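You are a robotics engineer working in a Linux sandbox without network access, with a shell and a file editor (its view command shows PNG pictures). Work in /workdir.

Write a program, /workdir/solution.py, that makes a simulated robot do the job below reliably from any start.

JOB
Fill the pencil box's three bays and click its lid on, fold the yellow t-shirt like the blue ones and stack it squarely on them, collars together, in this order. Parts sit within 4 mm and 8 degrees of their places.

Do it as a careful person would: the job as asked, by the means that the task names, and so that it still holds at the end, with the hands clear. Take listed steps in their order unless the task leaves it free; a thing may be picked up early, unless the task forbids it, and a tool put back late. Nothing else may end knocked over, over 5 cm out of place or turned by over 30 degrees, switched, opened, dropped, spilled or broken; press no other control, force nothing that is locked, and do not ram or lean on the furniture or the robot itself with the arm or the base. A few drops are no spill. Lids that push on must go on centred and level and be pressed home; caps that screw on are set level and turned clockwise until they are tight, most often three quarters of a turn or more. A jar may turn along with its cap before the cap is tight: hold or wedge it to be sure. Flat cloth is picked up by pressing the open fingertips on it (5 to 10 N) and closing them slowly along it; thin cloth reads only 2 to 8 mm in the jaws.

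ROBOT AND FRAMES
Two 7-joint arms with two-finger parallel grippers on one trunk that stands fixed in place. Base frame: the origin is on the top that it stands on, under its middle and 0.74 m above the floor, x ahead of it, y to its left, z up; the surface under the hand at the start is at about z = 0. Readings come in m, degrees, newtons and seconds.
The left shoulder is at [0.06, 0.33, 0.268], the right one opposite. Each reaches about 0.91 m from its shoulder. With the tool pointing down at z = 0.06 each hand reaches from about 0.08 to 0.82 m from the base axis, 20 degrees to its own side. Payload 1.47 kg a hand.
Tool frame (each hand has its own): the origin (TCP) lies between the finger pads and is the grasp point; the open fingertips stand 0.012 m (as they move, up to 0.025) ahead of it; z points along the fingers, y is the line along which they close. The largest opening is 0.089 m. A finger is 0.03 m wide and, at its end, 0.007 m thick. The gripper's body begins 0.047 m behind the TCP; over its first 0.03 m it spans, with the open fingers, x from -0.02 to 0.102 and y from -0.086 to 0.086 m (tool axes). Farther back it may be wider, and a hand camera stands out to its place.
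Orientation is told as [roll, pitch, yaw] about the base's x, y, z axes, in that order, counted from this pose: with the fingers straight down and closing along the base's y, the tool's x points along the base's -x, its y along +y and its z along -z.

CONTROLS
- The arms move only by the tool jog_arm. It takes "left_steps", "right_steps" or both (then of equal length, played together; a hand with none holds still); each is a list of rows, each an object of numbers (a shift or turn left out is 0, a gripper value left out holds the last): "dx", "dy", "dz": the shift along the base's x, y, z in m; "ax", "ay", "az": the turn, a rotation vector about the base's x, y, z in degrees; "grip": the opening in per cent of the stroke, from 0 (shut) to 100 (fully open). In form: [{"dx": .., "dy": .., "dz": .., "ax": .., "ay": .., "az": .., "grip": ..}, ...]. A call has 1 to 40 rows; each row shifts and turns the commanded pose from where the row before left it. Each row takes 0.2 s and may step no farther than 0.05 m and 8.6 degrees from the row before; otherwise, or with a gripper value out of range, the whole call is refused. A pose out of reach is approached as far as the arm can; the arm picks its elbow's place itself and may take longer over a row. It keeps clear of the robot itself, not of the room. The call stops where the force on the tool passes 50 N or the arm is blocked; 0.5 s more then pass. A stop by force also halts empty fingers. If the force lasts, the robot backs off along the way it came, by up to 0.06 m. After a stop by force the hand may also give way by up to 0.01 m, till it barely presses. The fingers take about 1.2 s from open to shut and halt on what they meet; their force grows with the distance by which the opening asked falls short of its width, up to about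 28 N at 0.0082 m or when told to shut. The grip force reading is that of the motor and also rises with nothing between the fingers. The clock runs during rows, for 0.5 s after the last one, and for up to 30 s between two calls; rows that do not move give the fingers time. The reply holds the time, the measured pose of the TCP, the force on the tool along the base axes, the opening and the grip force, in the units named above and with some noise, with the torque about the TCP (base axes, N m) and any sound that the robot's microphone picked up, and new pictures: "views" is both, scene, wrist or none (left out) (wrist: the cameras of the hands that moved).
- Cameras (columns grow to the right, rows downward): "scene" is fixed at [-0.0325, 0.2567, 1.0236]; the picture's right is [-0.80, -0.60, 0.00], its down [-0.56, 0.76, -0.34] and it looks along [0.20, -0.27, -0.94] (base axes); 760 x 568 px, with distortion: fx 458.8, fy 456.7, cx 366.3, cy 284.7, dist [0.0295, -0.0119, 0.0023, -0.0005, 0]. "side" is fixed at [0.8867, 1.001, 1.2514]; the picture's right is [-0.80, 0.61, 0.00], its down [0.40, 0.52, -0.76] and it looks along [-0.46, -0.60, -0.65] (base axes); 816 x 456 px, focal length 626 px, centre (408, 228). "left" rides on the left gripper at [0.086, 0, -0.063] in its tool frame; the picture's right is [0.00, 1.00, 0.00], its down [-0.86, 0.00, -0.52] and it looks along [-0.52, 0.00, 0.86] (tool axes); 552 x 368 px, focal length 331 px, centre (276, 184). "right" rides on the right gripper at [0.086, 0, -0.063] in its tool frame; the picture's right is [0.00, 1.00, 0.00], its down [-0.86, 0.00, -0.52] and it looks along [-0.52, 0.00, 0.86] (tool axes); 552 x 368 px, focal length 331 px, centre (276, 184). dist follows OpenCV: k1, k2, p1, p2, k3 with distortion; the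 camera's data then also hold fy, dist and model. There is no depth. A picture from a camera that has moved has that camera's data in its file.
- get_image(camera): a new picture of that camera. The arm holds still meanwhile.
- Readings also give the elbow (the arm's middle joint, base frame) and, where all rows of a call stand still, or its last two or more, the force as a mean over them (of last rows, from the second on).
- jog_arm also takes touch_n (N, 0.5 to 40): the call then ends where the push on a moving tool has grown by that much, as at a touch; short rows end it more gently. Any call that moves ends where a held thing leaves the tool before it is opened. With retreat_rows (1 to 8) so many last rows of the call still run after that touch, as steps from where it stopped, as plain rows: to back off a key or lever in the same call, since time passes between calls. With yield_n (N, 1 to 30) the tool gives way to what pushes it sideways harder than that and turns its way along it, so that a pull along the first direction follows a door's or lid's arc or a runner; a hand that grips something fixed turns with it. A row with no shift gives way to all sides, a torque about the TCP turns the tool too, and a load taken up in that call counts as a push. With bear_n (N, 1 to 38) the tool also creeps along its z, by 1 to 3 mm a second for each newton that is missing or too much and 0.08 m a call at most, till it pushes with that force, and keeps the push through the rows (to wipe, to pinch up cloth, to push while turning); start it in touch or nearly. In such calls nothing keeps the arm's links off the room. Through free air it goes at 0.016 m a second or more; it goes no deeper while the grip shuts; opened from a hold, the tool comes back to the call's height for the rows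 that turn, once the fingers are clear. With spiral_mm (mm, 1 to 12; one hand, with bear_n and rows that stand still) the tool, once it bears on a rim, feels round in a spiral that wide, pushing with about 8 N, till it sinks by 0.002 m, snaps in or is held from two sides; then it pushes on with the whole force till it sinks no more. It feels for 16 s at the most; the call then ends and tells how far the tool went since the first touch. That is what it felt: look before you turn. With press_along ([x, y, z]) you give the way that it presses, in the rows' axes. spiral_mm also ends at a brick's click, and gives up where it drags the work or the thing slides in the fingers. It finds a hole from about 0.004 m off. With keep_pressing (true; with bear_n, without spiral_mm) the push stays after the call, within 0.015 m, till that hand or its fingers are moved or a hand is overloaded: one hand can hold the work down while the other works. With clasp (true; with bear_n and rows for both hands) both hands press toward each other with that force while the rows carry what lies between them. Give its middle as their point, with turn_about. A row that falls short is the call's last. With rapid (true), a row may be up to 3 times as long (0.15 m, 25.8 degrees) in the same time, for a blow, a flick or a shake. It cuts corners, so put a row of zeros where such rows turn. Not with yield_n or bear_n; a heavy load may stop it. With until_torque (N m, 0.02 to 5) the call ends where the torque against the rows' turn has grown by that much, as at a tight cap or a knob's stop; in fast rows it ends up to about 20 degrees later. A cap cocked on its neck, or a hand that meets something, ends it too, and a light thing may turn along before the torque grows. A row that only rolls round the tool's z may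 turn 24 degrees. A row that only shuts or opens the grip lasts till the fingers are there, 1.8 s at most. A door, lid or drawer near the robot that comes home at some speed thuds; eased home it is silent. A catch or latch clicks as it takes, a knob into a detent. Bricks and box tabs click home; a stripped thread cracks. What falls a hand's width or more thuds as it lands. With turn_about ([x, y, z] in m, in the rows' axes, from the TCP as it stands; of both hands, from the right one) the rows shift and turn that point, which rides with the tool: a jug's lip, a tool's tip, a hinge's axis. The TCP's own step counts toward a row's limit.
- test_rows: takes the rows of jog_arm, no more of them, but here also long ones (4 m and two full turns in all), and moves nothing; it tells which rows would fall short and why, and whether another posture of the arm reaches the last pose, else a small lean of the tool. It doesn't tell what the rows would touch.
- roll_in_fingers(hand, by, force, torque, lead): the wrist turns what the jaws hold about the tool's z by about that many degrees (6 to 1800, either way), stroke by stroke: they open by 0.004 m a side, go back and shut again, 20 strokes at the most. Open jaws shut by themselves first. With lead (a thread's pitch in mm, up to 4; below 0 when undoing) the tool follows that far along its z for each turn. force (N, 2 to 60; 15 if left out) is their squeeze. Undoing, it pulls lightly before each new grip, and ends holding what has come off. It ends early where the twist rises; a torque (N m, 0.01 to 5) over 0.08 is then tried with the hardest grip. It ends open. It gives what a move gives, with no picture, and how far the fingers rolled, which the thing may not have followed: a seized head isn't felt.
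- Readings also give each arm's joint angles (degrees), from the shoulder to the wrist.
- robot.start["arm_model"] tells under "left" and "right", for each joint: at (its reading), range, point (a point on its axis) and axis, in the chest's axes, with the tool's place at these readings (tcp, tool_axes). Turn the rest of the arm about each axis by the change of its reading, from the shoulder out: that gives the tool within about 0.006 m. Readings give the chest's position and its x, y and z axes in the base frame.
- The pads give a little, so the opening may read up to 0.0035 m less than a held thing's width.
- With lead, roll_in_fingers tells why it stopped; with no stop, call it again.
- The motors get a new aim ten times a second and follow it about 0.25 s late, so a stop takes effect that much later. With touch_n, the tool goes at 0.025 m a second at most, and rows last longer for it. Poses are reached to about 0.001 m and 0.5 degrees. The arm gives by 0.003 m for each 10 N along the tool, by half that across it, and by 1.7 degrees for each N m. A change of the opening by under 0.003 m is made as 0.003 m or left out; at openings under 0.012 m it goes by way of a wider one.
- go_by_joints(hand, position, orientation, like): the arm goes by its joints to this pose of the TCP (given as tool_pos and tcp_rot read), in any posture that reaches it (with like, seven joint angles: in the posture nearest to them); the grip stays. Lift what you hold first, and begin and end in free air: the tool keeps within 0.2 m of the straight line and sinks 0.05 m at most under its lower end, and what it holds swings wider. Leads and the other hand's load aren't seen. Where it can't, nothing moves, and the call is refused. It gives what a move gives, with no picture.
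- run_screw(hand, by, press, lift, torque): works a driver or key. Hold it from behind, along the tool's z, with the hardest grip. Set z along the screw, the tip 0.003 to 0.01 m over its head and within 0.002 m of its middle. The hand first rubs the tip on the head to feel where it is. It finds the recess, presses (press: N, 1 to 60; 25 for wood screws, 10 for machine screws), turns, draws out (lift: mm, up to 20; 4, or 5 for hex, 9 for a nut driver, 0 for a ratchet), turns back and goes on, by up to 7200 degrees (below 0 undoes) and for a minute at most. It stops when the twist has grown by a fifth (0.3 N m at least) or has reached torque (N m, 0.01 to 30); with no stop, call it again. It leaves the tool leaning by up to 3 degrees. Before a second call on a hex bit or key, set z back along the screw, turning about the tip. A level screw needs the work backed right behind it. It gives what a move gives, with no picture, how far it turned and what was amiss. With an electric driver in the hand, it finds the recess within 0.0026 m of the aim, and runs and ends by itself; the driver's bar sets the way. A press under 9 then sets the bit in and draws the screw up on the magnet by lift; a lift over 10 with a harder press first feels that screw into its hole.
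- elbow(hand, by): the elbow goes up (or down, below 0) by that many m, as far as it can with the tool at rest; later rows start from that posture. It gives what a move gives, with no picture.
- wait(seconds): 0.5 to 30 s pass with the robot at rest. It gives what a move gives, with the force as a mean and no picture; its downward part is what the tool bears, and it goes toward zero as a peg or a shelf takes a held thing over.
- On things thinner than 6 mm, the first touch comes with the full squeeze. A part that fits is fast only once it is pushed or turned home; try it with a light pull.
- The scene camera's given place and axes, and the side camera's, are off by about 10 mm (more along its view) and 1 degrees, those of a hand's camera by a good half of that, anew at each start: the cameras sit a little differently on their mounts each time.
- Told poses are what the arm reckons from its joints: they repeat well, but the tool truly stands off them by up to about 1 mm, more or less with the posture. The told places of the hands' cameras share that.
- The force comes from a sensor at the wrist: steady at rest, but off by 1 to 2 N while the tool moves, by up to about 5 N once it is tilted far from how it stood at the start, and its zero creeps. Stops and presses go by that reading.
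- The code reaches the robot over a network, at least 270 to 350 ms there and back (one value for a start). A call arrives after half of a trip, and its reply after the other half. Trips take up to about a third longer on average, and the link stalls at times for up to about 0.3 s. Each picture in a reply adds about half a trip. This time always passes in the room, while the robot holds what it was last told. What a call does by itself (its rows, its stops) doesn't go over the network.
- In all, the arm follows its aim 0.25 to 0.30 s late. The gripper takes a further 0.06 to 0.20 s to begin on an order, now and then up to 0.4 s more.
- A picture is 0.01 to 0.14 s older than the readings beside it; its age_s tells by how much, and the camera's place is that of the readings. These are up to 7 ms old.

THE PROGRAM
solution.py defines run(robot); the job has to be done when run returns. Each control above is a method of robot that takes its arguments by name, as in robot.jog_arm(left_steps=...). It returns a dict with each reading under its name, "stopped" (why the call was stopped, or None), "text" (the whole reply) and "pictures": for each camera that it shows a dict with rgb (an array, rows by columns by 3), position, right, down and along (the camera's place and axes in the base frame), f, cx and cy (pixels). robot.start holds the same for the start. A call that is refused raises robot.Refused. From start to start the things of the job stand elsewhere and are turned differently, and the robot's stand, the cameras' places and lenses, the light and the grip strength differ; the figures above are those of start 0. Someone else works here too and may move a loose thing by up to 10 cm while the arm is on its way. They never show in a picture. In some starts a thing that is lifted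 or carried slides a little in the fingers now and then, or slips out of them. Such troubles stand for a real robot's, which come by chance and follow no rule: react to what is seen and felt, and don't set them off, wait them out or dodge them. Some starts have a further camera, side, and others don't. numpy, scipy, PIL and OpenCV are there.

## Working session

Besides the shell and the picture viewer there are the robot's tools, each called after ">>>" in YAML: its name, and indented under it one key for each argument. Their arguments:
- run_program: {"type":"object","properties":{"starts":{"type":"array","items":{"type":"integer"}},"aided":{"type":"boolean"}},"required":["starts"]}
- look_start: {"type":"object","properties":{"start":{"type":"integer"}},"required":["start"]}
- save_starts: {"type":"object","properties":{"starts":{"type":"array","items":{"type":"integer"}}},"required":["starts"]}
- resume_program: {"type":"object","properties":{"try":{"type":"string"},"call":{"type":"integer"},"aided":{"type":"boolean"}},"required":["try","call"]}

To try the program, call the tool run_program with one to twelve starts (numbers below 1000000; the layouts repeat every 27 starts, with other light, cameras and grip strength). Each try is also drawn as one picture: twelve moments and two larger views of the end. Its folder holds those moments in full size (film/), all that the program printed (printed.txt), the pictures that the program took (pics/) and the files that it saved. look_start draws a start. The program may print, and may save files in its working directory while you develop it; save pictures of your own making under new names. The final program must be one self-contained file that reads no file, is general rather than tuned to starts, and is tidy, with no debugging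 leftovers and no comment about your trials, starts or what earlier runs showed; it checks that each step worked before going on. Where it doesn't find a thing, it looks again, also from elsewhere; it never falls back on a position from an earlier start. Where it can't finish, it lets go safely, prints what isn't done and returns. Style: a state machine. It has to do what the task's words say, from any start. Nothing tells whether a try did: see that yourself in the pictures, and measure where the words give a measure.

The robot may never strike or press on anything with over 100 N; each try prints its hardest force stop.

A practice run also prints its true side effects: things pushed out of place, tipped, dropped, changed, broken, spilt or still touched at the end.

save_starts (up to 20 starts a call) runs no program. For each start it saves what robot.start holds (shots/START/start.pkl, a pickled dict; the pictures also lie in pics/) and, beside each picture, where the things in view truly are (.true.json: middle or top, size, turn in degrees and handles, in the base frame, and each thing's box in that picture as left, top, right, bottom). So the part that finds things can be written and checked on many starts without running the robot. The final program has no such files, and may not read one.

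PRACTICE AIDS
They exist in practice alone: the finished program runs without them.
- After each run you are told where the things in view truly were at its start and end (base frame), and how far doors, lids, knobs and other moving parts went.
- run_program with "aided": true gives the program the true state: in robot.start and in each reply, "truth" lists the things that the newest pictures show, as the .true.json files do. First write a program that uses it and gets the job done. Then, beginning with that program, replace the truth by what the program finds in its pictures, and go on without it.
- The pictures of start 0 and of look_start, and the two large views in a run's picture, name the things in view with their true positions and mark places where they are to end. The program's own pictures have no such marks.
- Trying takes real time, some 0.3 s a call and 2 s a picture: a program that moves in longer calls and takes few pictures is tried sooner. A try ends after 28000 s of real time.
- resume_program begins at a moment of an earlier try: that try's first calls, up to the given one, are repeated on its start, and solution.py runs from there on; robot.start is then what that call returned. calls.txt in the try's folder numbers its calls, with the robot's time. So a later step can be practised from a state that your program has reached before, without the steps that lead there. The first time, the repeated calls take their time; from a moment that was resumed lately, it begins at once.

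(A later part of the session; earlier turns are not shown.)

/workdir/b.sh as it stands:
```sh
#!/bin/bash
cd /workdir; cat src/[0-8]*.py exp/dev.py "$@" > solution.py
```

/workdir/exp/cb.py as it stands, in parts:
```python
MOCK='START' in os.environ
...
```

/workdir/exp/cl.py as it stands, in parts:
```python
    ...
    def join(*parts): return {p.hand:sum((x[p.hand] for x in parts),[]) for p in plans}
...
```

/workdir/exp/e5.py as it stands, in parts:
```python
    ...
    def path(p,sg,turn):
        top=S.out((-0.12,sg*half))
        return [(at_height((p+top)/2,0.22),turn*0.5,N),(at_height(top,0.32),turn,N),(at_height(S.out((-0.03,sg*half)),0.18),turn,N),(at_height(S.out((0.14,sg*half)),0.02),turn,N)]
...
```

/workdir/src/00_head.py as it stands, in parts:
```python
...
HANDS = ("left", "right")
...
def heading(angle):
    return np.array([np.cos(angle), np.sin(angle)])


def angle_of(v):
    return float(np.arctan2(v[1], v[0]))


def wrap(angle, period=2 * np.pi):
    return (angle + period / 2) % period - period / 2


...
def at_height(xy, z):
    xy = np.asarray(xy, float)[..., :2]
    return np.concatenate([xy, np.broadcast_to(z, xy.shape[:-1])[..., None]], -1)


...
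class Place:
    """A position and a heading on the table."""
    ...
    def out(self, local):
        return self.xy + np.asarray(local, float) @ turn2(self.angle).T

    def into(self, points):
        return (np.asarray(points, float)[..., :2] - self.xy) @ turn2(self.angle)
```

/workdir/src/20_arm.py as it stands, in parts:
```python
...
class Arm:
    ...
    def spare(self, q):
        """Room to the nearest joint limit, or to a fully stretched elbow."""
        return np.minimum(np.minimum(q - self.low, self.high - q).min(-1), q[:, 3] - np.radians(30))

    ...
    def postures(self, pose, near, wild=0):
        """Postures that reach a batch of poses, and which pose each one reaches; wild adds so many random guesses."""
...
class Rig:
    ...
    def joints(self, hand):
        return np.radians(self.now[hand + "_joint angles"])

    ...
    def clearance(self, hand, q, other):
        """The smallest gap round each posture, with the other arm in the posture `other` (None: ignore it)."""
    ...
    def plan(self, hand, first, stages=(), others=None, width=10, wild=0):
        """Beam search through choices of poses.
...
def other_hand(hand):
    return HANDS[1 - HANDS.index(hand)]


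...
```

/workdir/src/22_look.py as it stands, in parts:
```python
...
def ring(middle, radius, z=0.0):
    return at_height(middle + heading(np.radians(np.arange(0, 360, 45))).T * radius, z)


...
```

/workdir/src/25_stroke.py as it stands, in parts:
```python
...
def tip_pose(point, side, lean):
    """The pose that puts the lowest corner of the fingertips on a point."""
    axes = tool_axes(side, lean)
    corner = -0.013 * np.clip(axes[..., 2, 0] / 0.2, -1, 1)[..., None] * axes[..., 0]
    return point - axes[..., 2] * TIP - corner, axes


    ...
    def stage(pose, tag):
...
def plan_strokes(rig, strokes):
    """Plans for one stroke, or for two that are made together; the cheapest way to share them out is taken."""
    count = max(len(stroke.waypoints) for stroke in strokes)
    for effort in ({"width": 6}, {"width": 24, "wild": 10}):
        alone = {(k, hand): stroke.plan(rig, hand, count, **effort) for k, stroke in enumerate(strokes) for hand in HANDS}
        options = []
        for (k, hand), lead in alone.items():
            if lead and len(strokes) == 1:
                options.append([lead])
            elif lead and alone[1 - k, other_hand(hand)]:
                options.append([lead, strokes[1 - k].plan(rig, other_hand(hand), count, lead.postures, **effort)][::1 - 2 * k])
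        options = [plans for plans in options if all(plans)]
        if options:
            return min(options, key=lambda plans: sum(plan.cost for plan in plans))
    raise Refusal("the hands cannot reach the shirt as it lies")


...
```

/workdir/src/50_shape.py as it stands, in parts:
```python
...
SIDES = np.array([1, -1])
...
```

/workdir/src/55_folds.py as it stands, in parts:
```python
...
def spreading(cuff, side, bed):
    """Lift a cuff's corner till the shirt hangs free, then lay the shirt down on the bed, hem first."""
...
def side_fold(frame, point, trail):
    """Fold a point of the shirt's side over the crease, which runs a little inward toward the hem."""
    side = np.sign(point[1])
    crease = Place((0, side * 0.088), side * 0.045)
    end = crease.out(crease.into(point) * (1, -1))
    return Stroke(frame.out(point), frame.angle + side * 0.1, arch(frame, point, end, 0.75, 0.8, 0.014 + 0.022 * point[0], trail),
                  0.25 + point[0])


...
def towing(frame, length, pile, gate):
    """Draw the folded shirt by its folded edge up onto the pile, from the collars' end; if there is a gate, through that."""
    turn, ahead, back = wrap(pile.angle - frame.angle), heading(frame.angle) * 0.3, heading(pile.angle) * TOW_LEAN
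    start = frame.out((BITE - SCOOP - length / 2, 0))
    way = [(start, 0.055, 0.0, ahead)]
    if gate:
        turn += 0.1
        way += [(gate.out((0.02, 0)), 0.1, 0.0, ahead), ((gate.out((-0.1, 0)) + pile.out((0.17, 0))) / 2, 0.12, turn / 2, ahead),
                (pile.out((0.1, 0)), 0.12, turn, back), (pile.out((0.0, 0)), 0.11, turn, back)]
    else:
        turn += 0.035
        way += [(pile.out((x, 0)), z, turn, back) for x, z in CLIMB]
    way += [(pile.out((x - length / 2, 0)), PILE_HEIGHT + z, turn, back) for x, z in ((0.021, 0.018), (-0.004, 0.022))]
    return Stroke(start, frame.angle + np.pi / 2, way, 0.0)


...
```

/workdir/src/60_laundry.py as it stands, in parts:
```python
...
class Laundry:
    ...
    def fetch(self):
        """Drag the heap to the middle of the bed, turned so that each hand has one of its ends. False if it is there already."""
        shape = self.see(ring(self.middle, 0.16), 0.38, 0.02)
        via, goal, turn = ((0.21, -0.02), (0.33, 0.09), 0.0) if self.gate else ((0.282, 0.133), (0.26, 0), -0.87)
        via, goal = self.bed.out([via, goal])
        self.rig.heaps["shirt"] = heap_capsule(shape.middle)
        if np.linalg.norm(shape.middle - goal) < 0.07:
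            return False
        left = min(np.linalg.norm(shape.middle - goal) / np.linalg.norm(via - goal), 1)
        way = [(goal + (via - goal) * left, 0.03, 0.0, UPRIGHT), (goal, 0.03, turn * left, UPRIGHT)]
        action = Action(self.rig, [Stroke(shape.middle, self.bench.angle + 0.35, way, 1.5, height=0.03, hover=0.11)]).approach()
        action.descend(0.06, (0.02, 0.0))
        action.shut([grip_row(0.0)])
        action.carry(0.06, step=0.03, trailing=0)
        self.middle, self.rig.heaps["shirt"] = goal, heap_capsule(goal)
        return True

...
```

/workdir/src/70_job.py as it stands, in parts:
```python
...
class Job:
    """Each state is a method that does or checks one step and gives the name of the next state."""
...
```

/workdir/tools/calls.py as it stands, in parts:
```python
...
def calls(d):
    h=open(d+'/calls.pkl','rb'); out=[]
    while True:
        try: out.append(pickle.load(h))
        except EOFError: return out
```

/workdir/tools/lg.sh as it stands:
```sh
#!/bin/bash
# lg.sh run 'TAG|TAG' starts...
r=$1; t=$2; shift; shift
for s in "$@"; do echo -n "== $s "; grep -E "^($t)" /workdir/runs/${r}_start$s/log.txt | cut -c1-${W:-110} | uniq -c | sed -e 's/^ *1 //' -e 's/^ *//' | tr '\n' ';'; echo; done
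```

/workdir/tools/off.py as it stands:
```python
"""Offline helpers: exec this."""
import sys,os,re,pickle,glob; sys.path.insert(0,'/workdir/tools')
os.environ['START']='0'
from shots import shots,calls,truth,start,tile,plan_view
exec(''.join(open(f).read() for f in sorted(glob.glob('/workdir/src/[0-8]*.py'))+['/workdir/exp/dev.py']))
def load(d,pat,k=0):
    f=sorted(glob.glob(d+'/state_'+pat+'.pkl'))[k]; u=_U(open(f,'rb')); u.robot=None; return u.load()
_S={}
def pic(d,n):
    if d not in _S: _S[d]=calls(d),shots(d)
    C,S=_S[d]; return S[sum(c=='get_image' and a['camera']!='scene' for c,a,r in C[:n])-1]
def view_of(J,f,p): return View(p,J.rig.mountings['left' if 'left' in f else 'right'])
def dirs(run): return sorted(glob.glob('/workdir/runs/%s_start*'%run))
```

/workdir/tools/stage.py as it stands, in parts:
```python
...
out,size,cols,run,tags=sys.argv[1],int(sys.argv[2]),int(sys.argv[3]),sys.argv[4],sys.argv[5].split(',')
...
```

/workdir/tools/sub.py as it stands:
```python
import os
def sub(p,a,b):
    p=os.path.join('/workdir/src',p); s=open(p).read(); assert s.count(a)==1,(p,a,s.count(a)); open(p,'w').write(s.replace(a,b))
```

View /workdir/runs/023_start0/film.png

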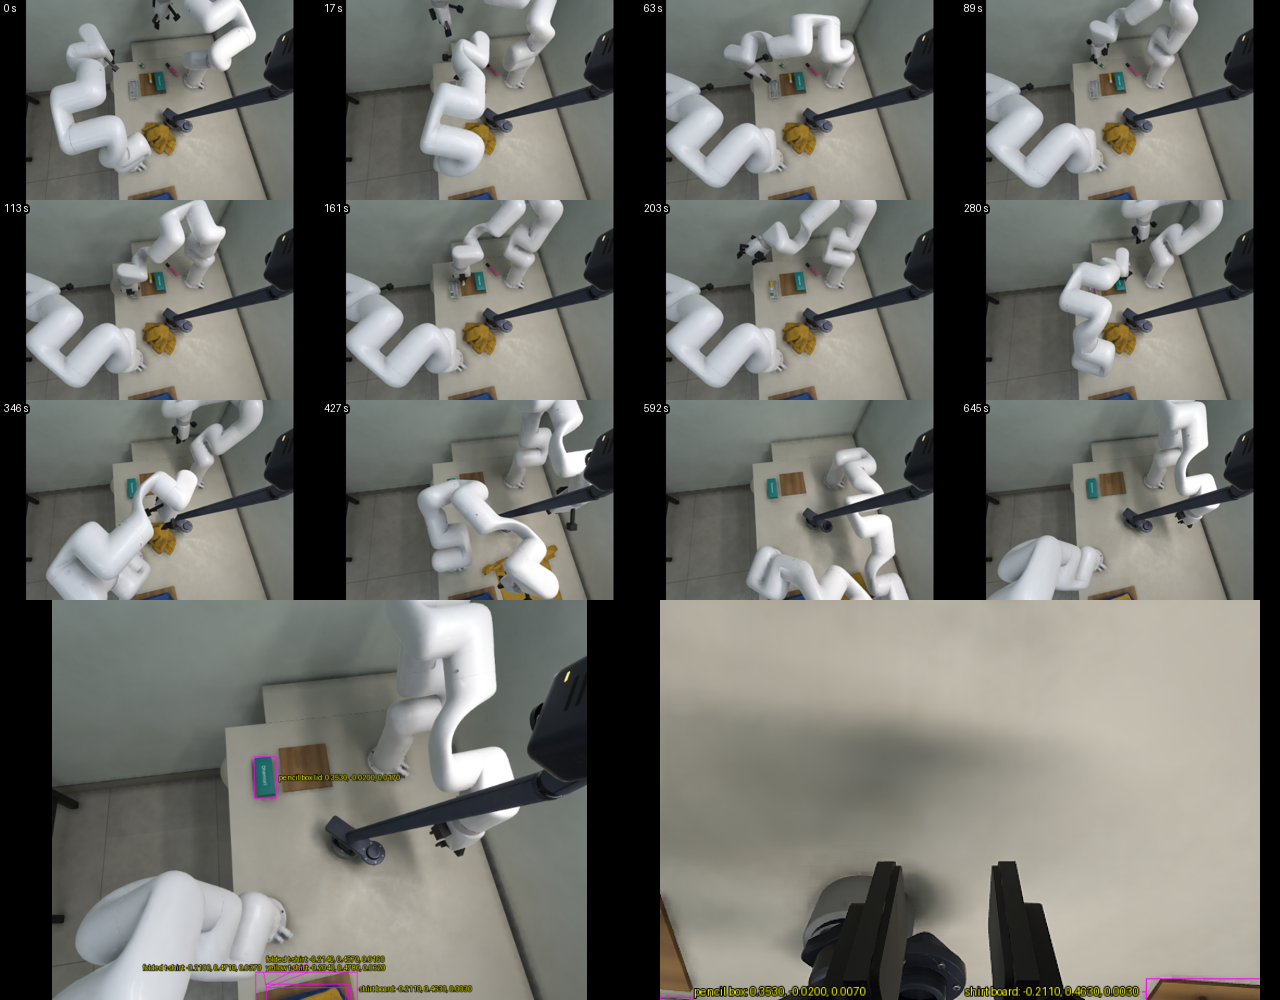

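```bash
cd /workdir && cat > /tmp/t1.py <<'E'
exec(open('/workdir/tools/off.py').read())
for s in (3,14,0):
    d='runs/023_start%d'%s; C=calls(d); J=load(d,'*_stack'); rig=J.rig; L=J.laundry
    n0=int(sorted(glob.glob(d+'/state_*_stack.pkl'))[0].split('state_')[1][:3])
    now={}
    for c,a,r in C[:n0]: now.update(r)
    rig.now=now; arm=rig.arms['left']
    print(s,'column in pile frame',L.pile.into(arm.shoulder),np.degrees([arm.low,arm.high]))
    st=towing(L.frame,L.size[0],L.pile,L.gate)
    for e in ({'width':6},{'width':24,'wild':10},{'width':60,'wild':30}):
        t=time.time(); p=st.plan(rig,'left',len(st.waypoints),**e)
        print(e,round(p.cost,2),[np.degrees(np.arcsin(Place((0,0),L.pile.angle).into(a[:,2]))).round().astype(int).tolist() for _,a in p.poses[1:]],'cam',round(np.degrees(wrap(angle_of(p.poses[1][1][:,0])-L.pile.angle))),round(time.time()-t,1))
    if s==3:
      for flip in (0,np.pi):
       for x,z in ((0.13,.11),(0.06,.11),(0,.11),(-0.09,0.066)):
        for lean in (0,0.4,0.75):
            P,A=tip_pose(at_height(L.pile.out((x,0)),z),np.array([L.pile.angle+np.pi/2+flip]),(heading(L.pile.angle)*lean)[None])
            q,_=arm.postures((P,A),rig.joints('left'),60)
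            if len(q):
                g=rig.clearance('left',q,None); sp=arm.spare(q); k=np.argmax(np.minimum(g*5,sp)); print(round(flip),x,lean,g[k].round(3),sp[k].round(2),np.degrees(q[k]).round())
            else: print(round(flip),x,lean,None)
E
python3 /tmp/t1.py
```

```text
3 column in pile frame [-0.177  0.225] [[-175. -116. -175.   -3. -175.  -95. -175.]
 [ 175.  118.  175.  181.  175.  178.  175.]]
{'width': 6} 4.05 [[0, 0], [0, 0], [17, 1], [33, 5], [25, 20], [13, 30], [-8, 32], [-8, 32]] cam 92 0.1
{'width': 24, 'wild': 10} 0.59 [[0, 0], [0, 0], [17, 1], [30, 0], [30, 0], [47, 4], [45, 2], [45, 2]] cam -88 0.4
{'width': 60, 'wild': 30} 0.59 [[0, 0], [0, 0], [17, 1], [30, 0], [30, 0], [47, 4], [45, 2], [45, 2]] cam -88 0.7
0 0.13 0 0.166 0.74 [105. -53.  77. 139.  56.  71.  84.]
0 0.13 0.4 0.145 0.76 [  98.  -41.   80.  134. -132.  -40.  -95.]
0 0.13 0.75 0.12 0.48 [-114.    5.  -18.  153.   99.  -40.   58.]
0 0.06 0 0.166 0.59 [  85.  -38.   90.  128. -135.  -61.  -94.]
0 0.06 0.4 0.145 0.54 [-144.   -2.    5.  141.  144.  -38.    5.]
0 0.06 0.75 0.114 0.48 [136. -15. 105. 154. 123. -35.  49.]
0 0 0 0.12 0.46 [132. -77.  65. 155.  63.  89.  91.]
0 0 0.4 0.102 0.49 [-142.   -6.   16.  146.  147.  -41.   15.]
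0 0 0.75 0.083 0.49 [146. -15. 108. 153. 133. -41.  51.]
0 -0.09 0 0.068 0.25 [149.  73. 104. 154. 110. -80.  60.]
0 -0.09 0.4 0.052 0.53 [113.  -1. 144. 151. 145. -39.  43.]
0 -0.09 0.75 0.045 0.4 [141. -26. 131. 147. 152. -40.  53.]
3 0.13 0 0.166 0.75 [ -78.   63. -104.  138.   62.   79. -100.]
3 0.13 0.4 0.145 0.76 [  95.  -55.   76.  137. -116.  -51.   71.]
3 0.13 0.75 0.12 0.53 [ -59.   44. -102.  145. -145.  -18.  111.]
3 0.06 0 0.154 0.57 [ -60.   66. -110.  148.   60.   79.  -94.]
3 0.06 0.4 0.145 0.6 [ 109.  -68.   69.  147. -113.  -61.   74.]
3 0.06 0.75 0.114 0.54 [ -44.   55. -106.  150. -142.  -27.  118.]
3 0 0 0.146 0.51 [ -74.   27.  -96.  135. -146.  -54.  103.]
3 0 0.4 0.113 0.57 [ -45.   45. -113.  146. -142.  -42.  111.]
3 0 0.75 0.092 0.51 [ -32.   65. -106.  152. -140.  -37.  126.]
3 -0.09 0 0.093 0.57 [ -54.   34. -102.  149. -135.  -50.  104.]
3 -0.09 0.4 0.076 0.48 [ -30.   57. -105.  153. -131.  -47.  121.]
3 -0.09 0.75 0.073 0.53 [ -19.   80.  -95.  150. -131.  -51.  139.]
14 column in pile frame [-0.109  0.273] [[-175. -116. -175.   -3. -175.  -95. -175.]
 [ 175.  118.  175.  181.  175.  178.  175.]]
{'width': 6} 1.39 [[0, 0], [0, 0], [9, 0], [43, 0], [77, 1], [60, 0], [24, 22], [24, 22]] cam -93 0.1
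{'width': 24, 'wild': 10} 0.25 [[0, 0], [0, 0], [17, -1], [43, 0], [43, 0], [43, 0], [43, 0], [43, 0]] cam -93 0.4
{'width': 60, 'wild': 30} 0.25 [[0, 0], [0, 0], [17, -1], [43, 0], [43, 0], [43, 0], [43, 0], [43, 0]] cam -93 0.7
0 column in pile frame [-0.07   0.295] [[-175. -116. -175.   -3. -175.  -95. -175.]
 [ 175.  118.  175.  181.  175.  178.  175.]]
{'width': 6} 0.66 [[0, 0], [0, 0], [17, 0], [43, 0], [60, 0], [52, 0], [47, 0], [47, 0]] cam -90 0.1
{'width': 24, 'wild': 10} 0.28 [[0, 0], [0, 0], [17, 0], [43, 0], [43, 0], [43, 0], [43, 0], [43, 0]] cam -90 0.4
{'width': 60, 'wild': 30} 0.28 [[0, 0], [0, 0], [17, 0], [43, 0], [43, 0], [43, 0], [43, 0], [43, 0]] cam -90 0.7
```

```bash
cd /workdir && S="0 4 2 3 7 8 9 10 14 15 16 17"; W=60 tools/lg.sh 023 'CUFF' $S; cat > /tmp/t2.py <<'E'
exec(open('/workdir/tools/off.py').read())
class Stop(Exception): pass
def probe(rig,strokes):
    count = max(len(stroke.waypoints) for stroke in strokes); out=[]
    for effort in ({"width": 6}, {"width": 24},{"width": 24, "wild": 10},{"width": 60, "wild": 30}):
        t=time.time()
        alone = {(k, hand): stroke.plan(rig, hand, count, **effort) for k, stroke in enumerate(strokes) for hand in HANDS}
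        options = []
        for (k, hand), lead in alone.items():
            if lead and len(strokes) == 1: options.append([lead])
            elif lead and alone[1 - k, other_hand(hand)]:
                options.append([lead, strokes[1 - k].plan(rig, other_hand(hand), count, lead.postures, **effort)][::1 - 2 * k])
        options = [plans for plans in options if all(plans)]
        b=options and min(options, key=lambda plans: sum(plan.cost for plan in plans))
        out.append(' '.join('%s%.1f/%d'%(p.hand[0],p.cost,np.degrees(p.postures[0][4])) for p in b)+' %.0fs'%(time.time()-t))
    print('   ',' | '.join(out),flush=True); raise Stop
plan_strokes=probe
log=lambda *a:None
for s in sys.argv[1:]:
    d='runs/023_start%s'%s; C=calls(d); print(s)
    for f in sorted(glob.glob(d+'/state_*.pkl')):
        n0=int(f.split('state_')[1][:3]); name=f.split('state_')[1][4:-4]
        if name not in('fetch','spread','smooth','fold_sides','fold_half','line_up','stack','square_up'): continue
        J=load(d,'%03d_%s'%(n0,name)); now={}; pos=[n0]
        for c,a,r in C[:n0]: now.update(r)
        J.rig.now=now
        def look(rig,*a,**k):
            while True:
                c,a,r=C[pos[0]]; pos[0]+=1; now.update(r)
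                if c=='get_image' and a['camera']!='scene': f,p,_=pic(d,pos[0]); return view_of(J,f,p)
        try: getattr(J,name)()
        except Stop: print('      ^',name) if 0 else None
E
(python3 /tmp/t2.py 8 17 > /tmp/m1.txt 2>&1 & python3 /tmp/t2.py 4 16 > /tmp/m2.txt 2>&1; wait; cat /tmp/m1.txt /tmp/m2.txt)
```

```text
== 0 CUFF (0.152, 0.068, -49.0);CUFF (0.413, -0.064, 142.4);
== 4 CUFF (0.165, 0.085, -57.0);CUFF (0.404, -0.083, 133.6);
== 2 CUFF (0.165, 0.084, -56.3);CUFF (0.405, -0.081, 139.8);
== 3 CUFF (0.170, 0.085, -56.8);CUFF (0.409, -0.078, 139.2);
== 7 CUFF (0.189, 0.107, -69.0);CUFF (0.376, -0.106, 126.9);
== 8 CUFF (0.155, 0.072, -51.0);CUFF (0.414, -0.067, 143.7);CUFF (0.154, 0.072, -47.7);CUFF (0.414, -0.066, 143.7);CUFF (0.155, 0.073, -52.4);CUFF (0.414, -0.066, 143.7);
== 9 CUFF (0.159, 0.070, -55.0);CUFF (0.424, -0.050, 149.7);
== 10 CUFF (0.188, 0.100, -72.3);CUFF (0.387, -0.099, 129.6);
== 14 CUFF (0.164, 0.090, -59.0);CUFF (0.400, -0.084, 135.7);
== 15 CUFF (0.188, 0.106, -68.6);CUFF (0.380, -0.093, 130.8);
== 16 CUFF (0.154, 0.061, -45.6);CUFF (0.421, -0.047, 153.7);
== 17 CUFF (0.436, 0.164, -157.9);CUFF (0.207, -0.014, 25.9);
8
    l1.2/26 0s | l1.2/26 0s | l1.2/26 1s | l1.2/26 2s
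     1s |  2s |  3s | l0.3/0 r10.3/3 8s
     1s |  2s |  3s | l0.3/0 r10.3/3 8s
     1s | l0.3/0 r12.4/-14 3s | l0.3/0 r12.4/-14 5s | l0.3/0 r12.0/-14 9s
    l0.1/5 r4.3/-8 2s | l0.1/5 r4.3/-8 4s | l0.1/5 r4.3/-8 5s | l0.1/5 r4.3/-8 9s
     0s | l1.1/22 r8.7/11 2s | l0.3/22 r7.3/48 3s | l0.3/22 r6.9/52 5s
    l2.2/19 r8.5/24 1s | l2.2/19 r8.5/24 2s | l2.2/19 r8.5/24 4s | l2.4/19 r8.1/-120 6s
    l0.3/-4 r4.9/-45 1s | l1.8/17 r2.9/-11 3s | l0.3/1 r4.8/-45 3s | l0.3/1 r4.8/-45 6s
    l0.1/-5 0s | l0.1/-5 0s | l0.1/-5 1s | l0.1/-5 1s
    l0.2/9 0s | l0.2/9 0s | l0.2/9 1s | l0.2/9 1s
Done.
17
    r2.2/0 0s | l1.8/6 1s | l1.8/6 1s | r2.0/25 2s
    r2.6/0 l0.4/5 2s | r2.6/0 l0.4/5 5s | r2.6/0 l0.4/5 6s | r2.6/0 l0.4/5 10s
    r0.2/0 l0.1/3 2s | r0.2/0 l0.1/3 6s | r0.2/0 l0.1/3 7s | r0.2/0 l0.1/3 13s
    l0.8/-10 r0.7/0 2s | l0.8/-10 r0.7/0 4s | l0.8/-10 r0.7/0 5s | l0.8/-10 r0.7/0 8s
    l0.2/0 r0.1/0 1s | l0.2/0 r0.1/0 3s | l0.2/0 r0.1/0 4s | l0.2/0 r0.1/0 8s
    r1.7/4 l0.2/-3 1s | r1.7/4 l0.2/-3 3s | r1.7/4 l0.2/-3 4s | r1.7/4 l0.2/-3 6s
    l0.1/3 0s | l0.1/3 0s | l0.1/3 1s | l0.1/3 1s
    r2.0/3 0s | r2.0/3 1s | r2.0/3 1s | r2.0/3 1s
Done.
4
    l0.9/-29 0s | l0.9/-29 1s | l0.9/-29 1s | l0.9/-29 2s
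     1s | l0.3/-4 r7.1/2 4s | l0.3/-4 r5.1/30 5s | l0.3/-4 r5.1/30 9s
    l0.1/0 r4.2/-13 1s | l0.1/0 r4.1/-9 4s | l0.1/0 r4.1/-9 5s | l0.1/0 r4.1/-9 9s
     1s | l0.3/22 r10.1/20 2s | l0.3/22 r7.9/48 3s | l0.3/22 r7.3/53 5s
    l2.2/19 r9.5/8 1s | l2.2/19 r8.4/91 2s | l2.2/19 r8.4/91 3s | l2.3/37 r8.3/36 6s
    l0.4/-4 r3.2/-32 1s | l0.4/-4 r3.2/-32 3s | l0.4/-4 r3.2/-32 4s | l0.4/-4 r3.2/-32 6s
    l0.1/-18 0s | l0.1/-18 0s | l0.1/-18 1s | l0.1/-18 1s
    l0.2/16 0s | l0.2/16 0s | l0.2/15 1s | l0.2/15 1s
    l0.1/16 0s | l0.1/16 0s | l0.1/16 1s | l0.1/16 1s
Done.
16
    l1.3/27 0s | l1.3/27 0s | l1.3/27 1s | l1.3/27 2s
     1s | l0.3/2 r12.2/-15 4s | l0.3/2 r12.2/-15 5s | l0.3/2 r9.8/-11 9s
    l0.1/3 r3.6/-13 2s | l0.1/3 r3.6/-13 4s | l0.1/3 r3.6/-13 5s | l0.1/3 r3.6/-13 9s
     1s | l0.3/23 r8.3/28 2s | l0.3/23 r6.1/48 3s | l0.3/23 r6.4/52 5s
    l2.2/19 r8.6/10 1s | l2.2/19 r8.5/24 2s | l2.2/19 r8.5/24 3s | l2.2/19 r7.9/36 6s
    l0.3/-6 r4.6/-46 1s | l0.3/-6 r4.6/-46 2s | l0.3/-6 r4.6/-46 3s | l0.3/-6 r4.6/-46 5s
    l0.1/-6 0s | l0.1/-6 0s | l0.1/-6 1s | l0.1/-6 1s
    l0.2/5 0s | l0.2/5 0s | l0.2/5 1s | l0.2/5 1s
Done.
```

```bash
cd /workdir && python3 - <<'E'
import sys; sys.path.insert(0,'tools')
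from sub import sub
sub('25_stroke.py','''({"width": 6}, {"width": 24, "wild": 10})''','''({"width": 24, "wild": 10}, {"width": 70, "wild": 30})''')
E
cat > /tmp/t3.py <<'E'
exec(open('/workdir/tools/off.py').read())
log=lambda *a:None
for s in sys.argv[1:]:
    d='runs/023_start%s'%s; C=calls(d); J=load(d,'*_spread'); L=J.laundry; now={}
    n0=int(sorted(glob.glob(d+'/state_*_spread.pkl'))[0].split('state_')[1][:3])
    for c,a,r in C[:n0+3]: now.update(r)
    J.rig.now=now
    cu=[eval(l[5:]) for l in open(d+'/log.txt') if l.startswith('CUFF')][:2]
    for t in (10,0,-10,-20,-30):
        g=Place(L.bed.out((0.26,0)),L.bed.angle+np.radians(t))
        ends=[Place(g.out((x-0.26,y)),g.angle+np.radians(a)) for x,y,a in cu]
        st=[spreading(e,sd,L.bed) for e,sd in zip(ends,SIDES)]
        try:
            P=plan_strokes(J.rig,st); print(s,cu[1][2]+t,[(p.hand[0],round(float(p.cost),1),int(np.degrees(wrap(angle_of(p.poses[1][1][:,1])+np.pi/2-k.ridge,np.pi))),[int(np.degrees(np.arccos(min(1,-a[2,2])))) for _,a in p.poses[2:-1]]) for p,k in zip(P,st)][1],flush=True)
        except Refusal: print(s,cu[1][2]+t,None,flush=True)
E
(python3 /tmp/t3.py 8 7 14 > /tmp/m1.txt 2>&1 & python3 /tmp/t3.py 4 16 15 > /tmp/m2.txt 2>&1; wait; cat /tmp/m1.txt /tmp/m2.txt)
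```

```text
8 153.7 ('r', 9.9, 0, [12, 17, 62, 46, 32, 32, 32])
8 143.7 ('r', 10.3, 0, [12, 17, 62, 47, 33, 36, 36])
8 133.7 ('r', 6.9, 0, [0, 18, 62, 47, 34, 17, 34])
8 123.69999999999999 ('r', 7.0, 0, [0, 17, 62, 47, 34, 33, 33])
8 113.69999999999999 ('r', 4.6, 14, [23, 23, 62, 46, 32, 29, 29])
7 136.9 ('r', 7.0, 0, [0, 17, 61, 46, 34, 32, 32])
7 126.9 ('r', 4.6, 0, [23, 32, 61, 46, 32, 29, 32])
7 116.9 ('r', 4.7, 14, [23, 32, 62, 47, 33, 29, 29])
7 106.9 ('r', 4.7, 14, [23, 32, 62, 47, 33, 29, 29])
7 96.9 ('r', 4.1, 0, [23, 23, 61, 46, 32, 29, 32])
14 145.7 ('r', 11.9, 28, [0, 17, 61, 46, 32, 46, 46])
14 135.7 ('r', 6.9, 0, [0, 17, 61, 46, 34, 17, 34])
14 125.69999999999999 ('r', 4.8, 0, [24, 46, 61, 46, 41, 29, 32])
14 115.69999999999999 ('r', 4.7, 14, [23, 32, 62, 47, 33, 29, 29])
14 105.69999999999999 ('r', 5.0, 14, [23, 46, 62, 47, 33, 29, 29])
4 143.6 ('r', 10.1, 0, [12, 18, 61, 46, 32, 32, 32])
4 133.6 ('r', 7.1, 0, [0, 18, 61, 46, 34, 17, 34])
4 123.6 ('r', 7.0, 0, [0, 18, 61, 46, 34, 32, 32])
4 113.6 ('r', 4.8, 14, [23, 32, 62, 47, 33, 29, 29])
4 103.6 ('r', 4.9, 14, [23, 29, 62, 47, 33, 29, 29])
16 163.7 ('r', 10.9, 0, [12, 18, 61, 46, 32, 36, 36])
16 153.7 ('r', 9.8, 0, [12, 17, 61, 46, 32, 32, 32])
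16 143.7 ('r', 7.1, 0, [0, 17, 61, 46, 34, 17, 34])
16 133.7 ('r', 5.9, -14, [12, 33, 62, 47, 33, 36, 36])
16 123.69999999999999 ('r', 4.6, 0, [23, 46, 61, 46, 41, 29, 32])
15 140.8 ('r', 6.9, 0, [0, 18, 61, 46, 34, 17, 34])
15 130.8 ('r', 6.9, 0, [0, 18, 61, 46, 34, 17, 34])
15 120.80000000000001 ('r', 4.3, 0, [23, 29, 61, 46, 32, 32, 32])
15 110.80000000000001 ('r', 4.7, 14, [23, 32, 61, 46, 32, 32, 32])
15 100.80000000000001 ('r', 4.3, 0, [23, 23, 61, 46, 32, 29, 32])
```

```bash
cd /workdir && rm -f view/a.png; python3 - <<'E'
import subprocess,glob,cv2,numpy as np
ims=[]
for r in ('021','022'):
    S=[d.split('start')[1] for d in sorted(glob.glob('runs/%s_start*'%r))]
    subprocess.run(['python3','tools/stage.py','/tmp/%s.png'%r,'190','8',r,'PACKET:0:0.16:0.012,ONPILE:0:0.16:0.055']+S)
    ims.append(cv2.imread('/tmp/%s.png'%r))
cv2.imwrite('view/a.png',np.vstack(ims))
E
```

```text
(no output)
```

View /workdir/view/a.png

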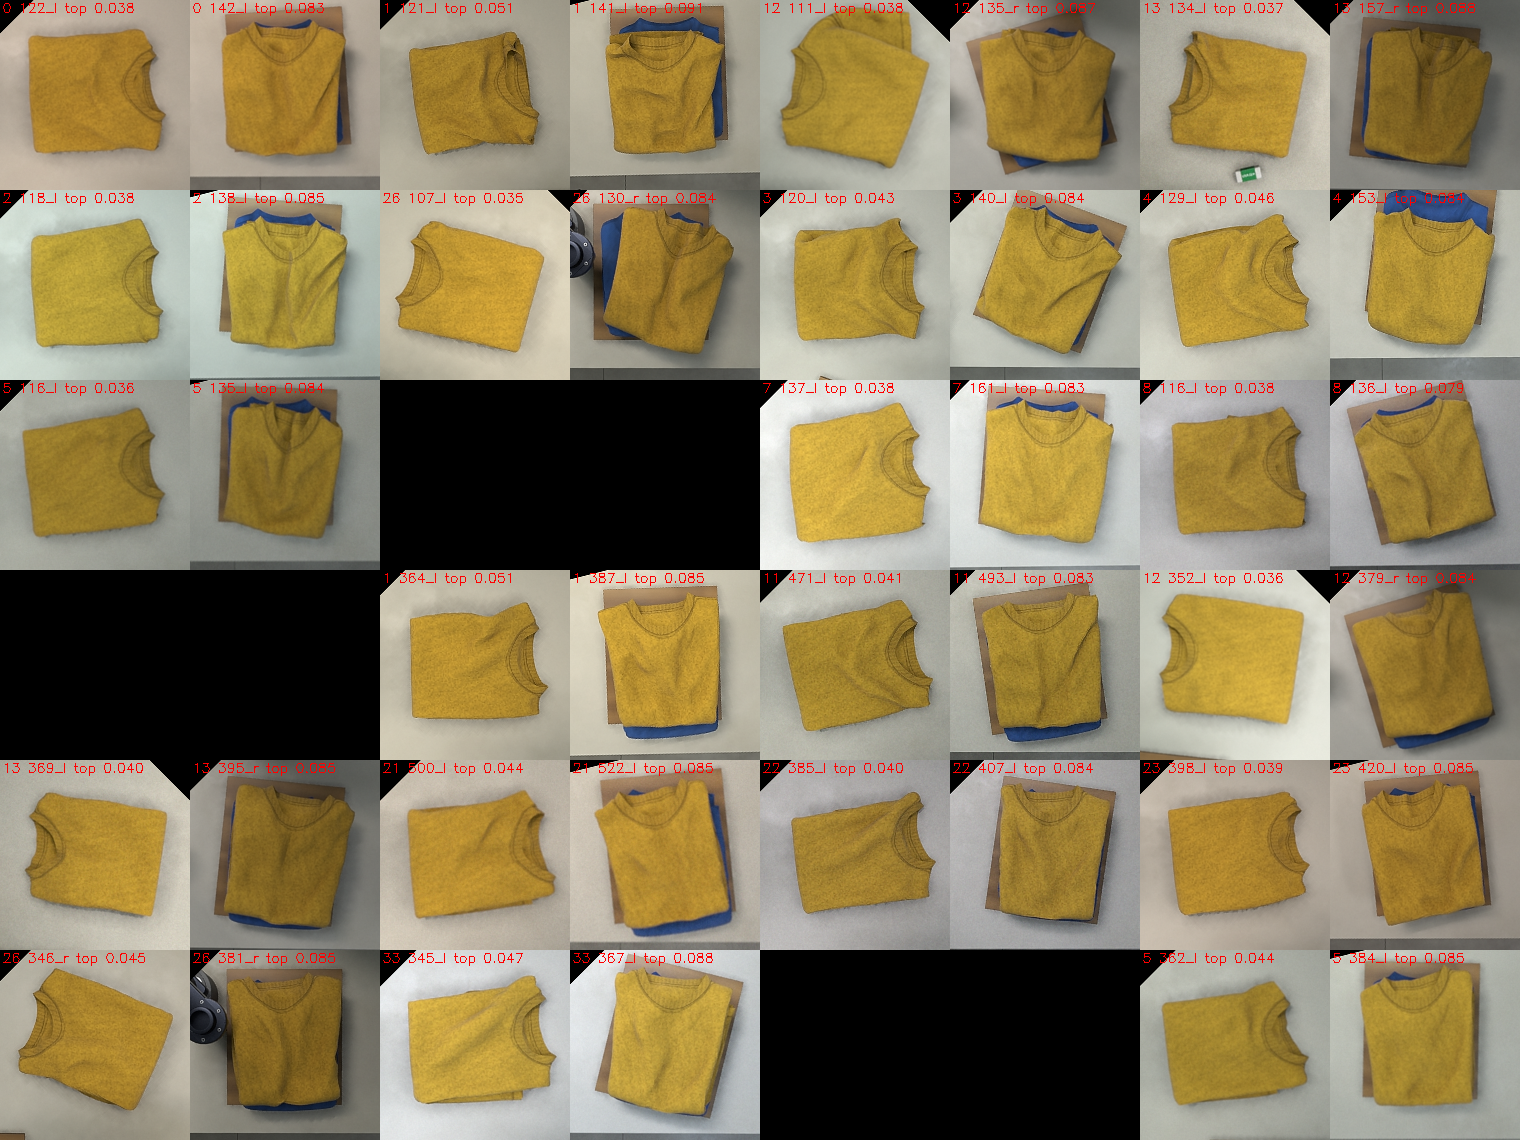

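```bash
cd /workdir && python3 - <<'E'
import sys; sys.path.insert(0,'tools')
from sub import sub
sub('60_laundry.py','(0.26, 0), -0.87)','(0.26, 0), -1.05)')
sub('55_folds.py','side * 0.045)','side * 0.04)')
sub('55_folds.py','turn += 0.035','turn += 0.06')
E
cat > exp/side.py <<'E'
_run=run
def run(robot):
    job=Job(robot); job.run()
    L=job.laundry
    if L and L.pile and not MOCK:
        for a in (0.6,-2.2):
            with suppress(Setback):
                look(job.rig,ring(L.pile.xy,0.12,0.05),0.3,slant=heading(L.pile.angle+a)*1.3); log('SLANT')
E
./b.sh exp/side.py
```

```text
(no output)
```

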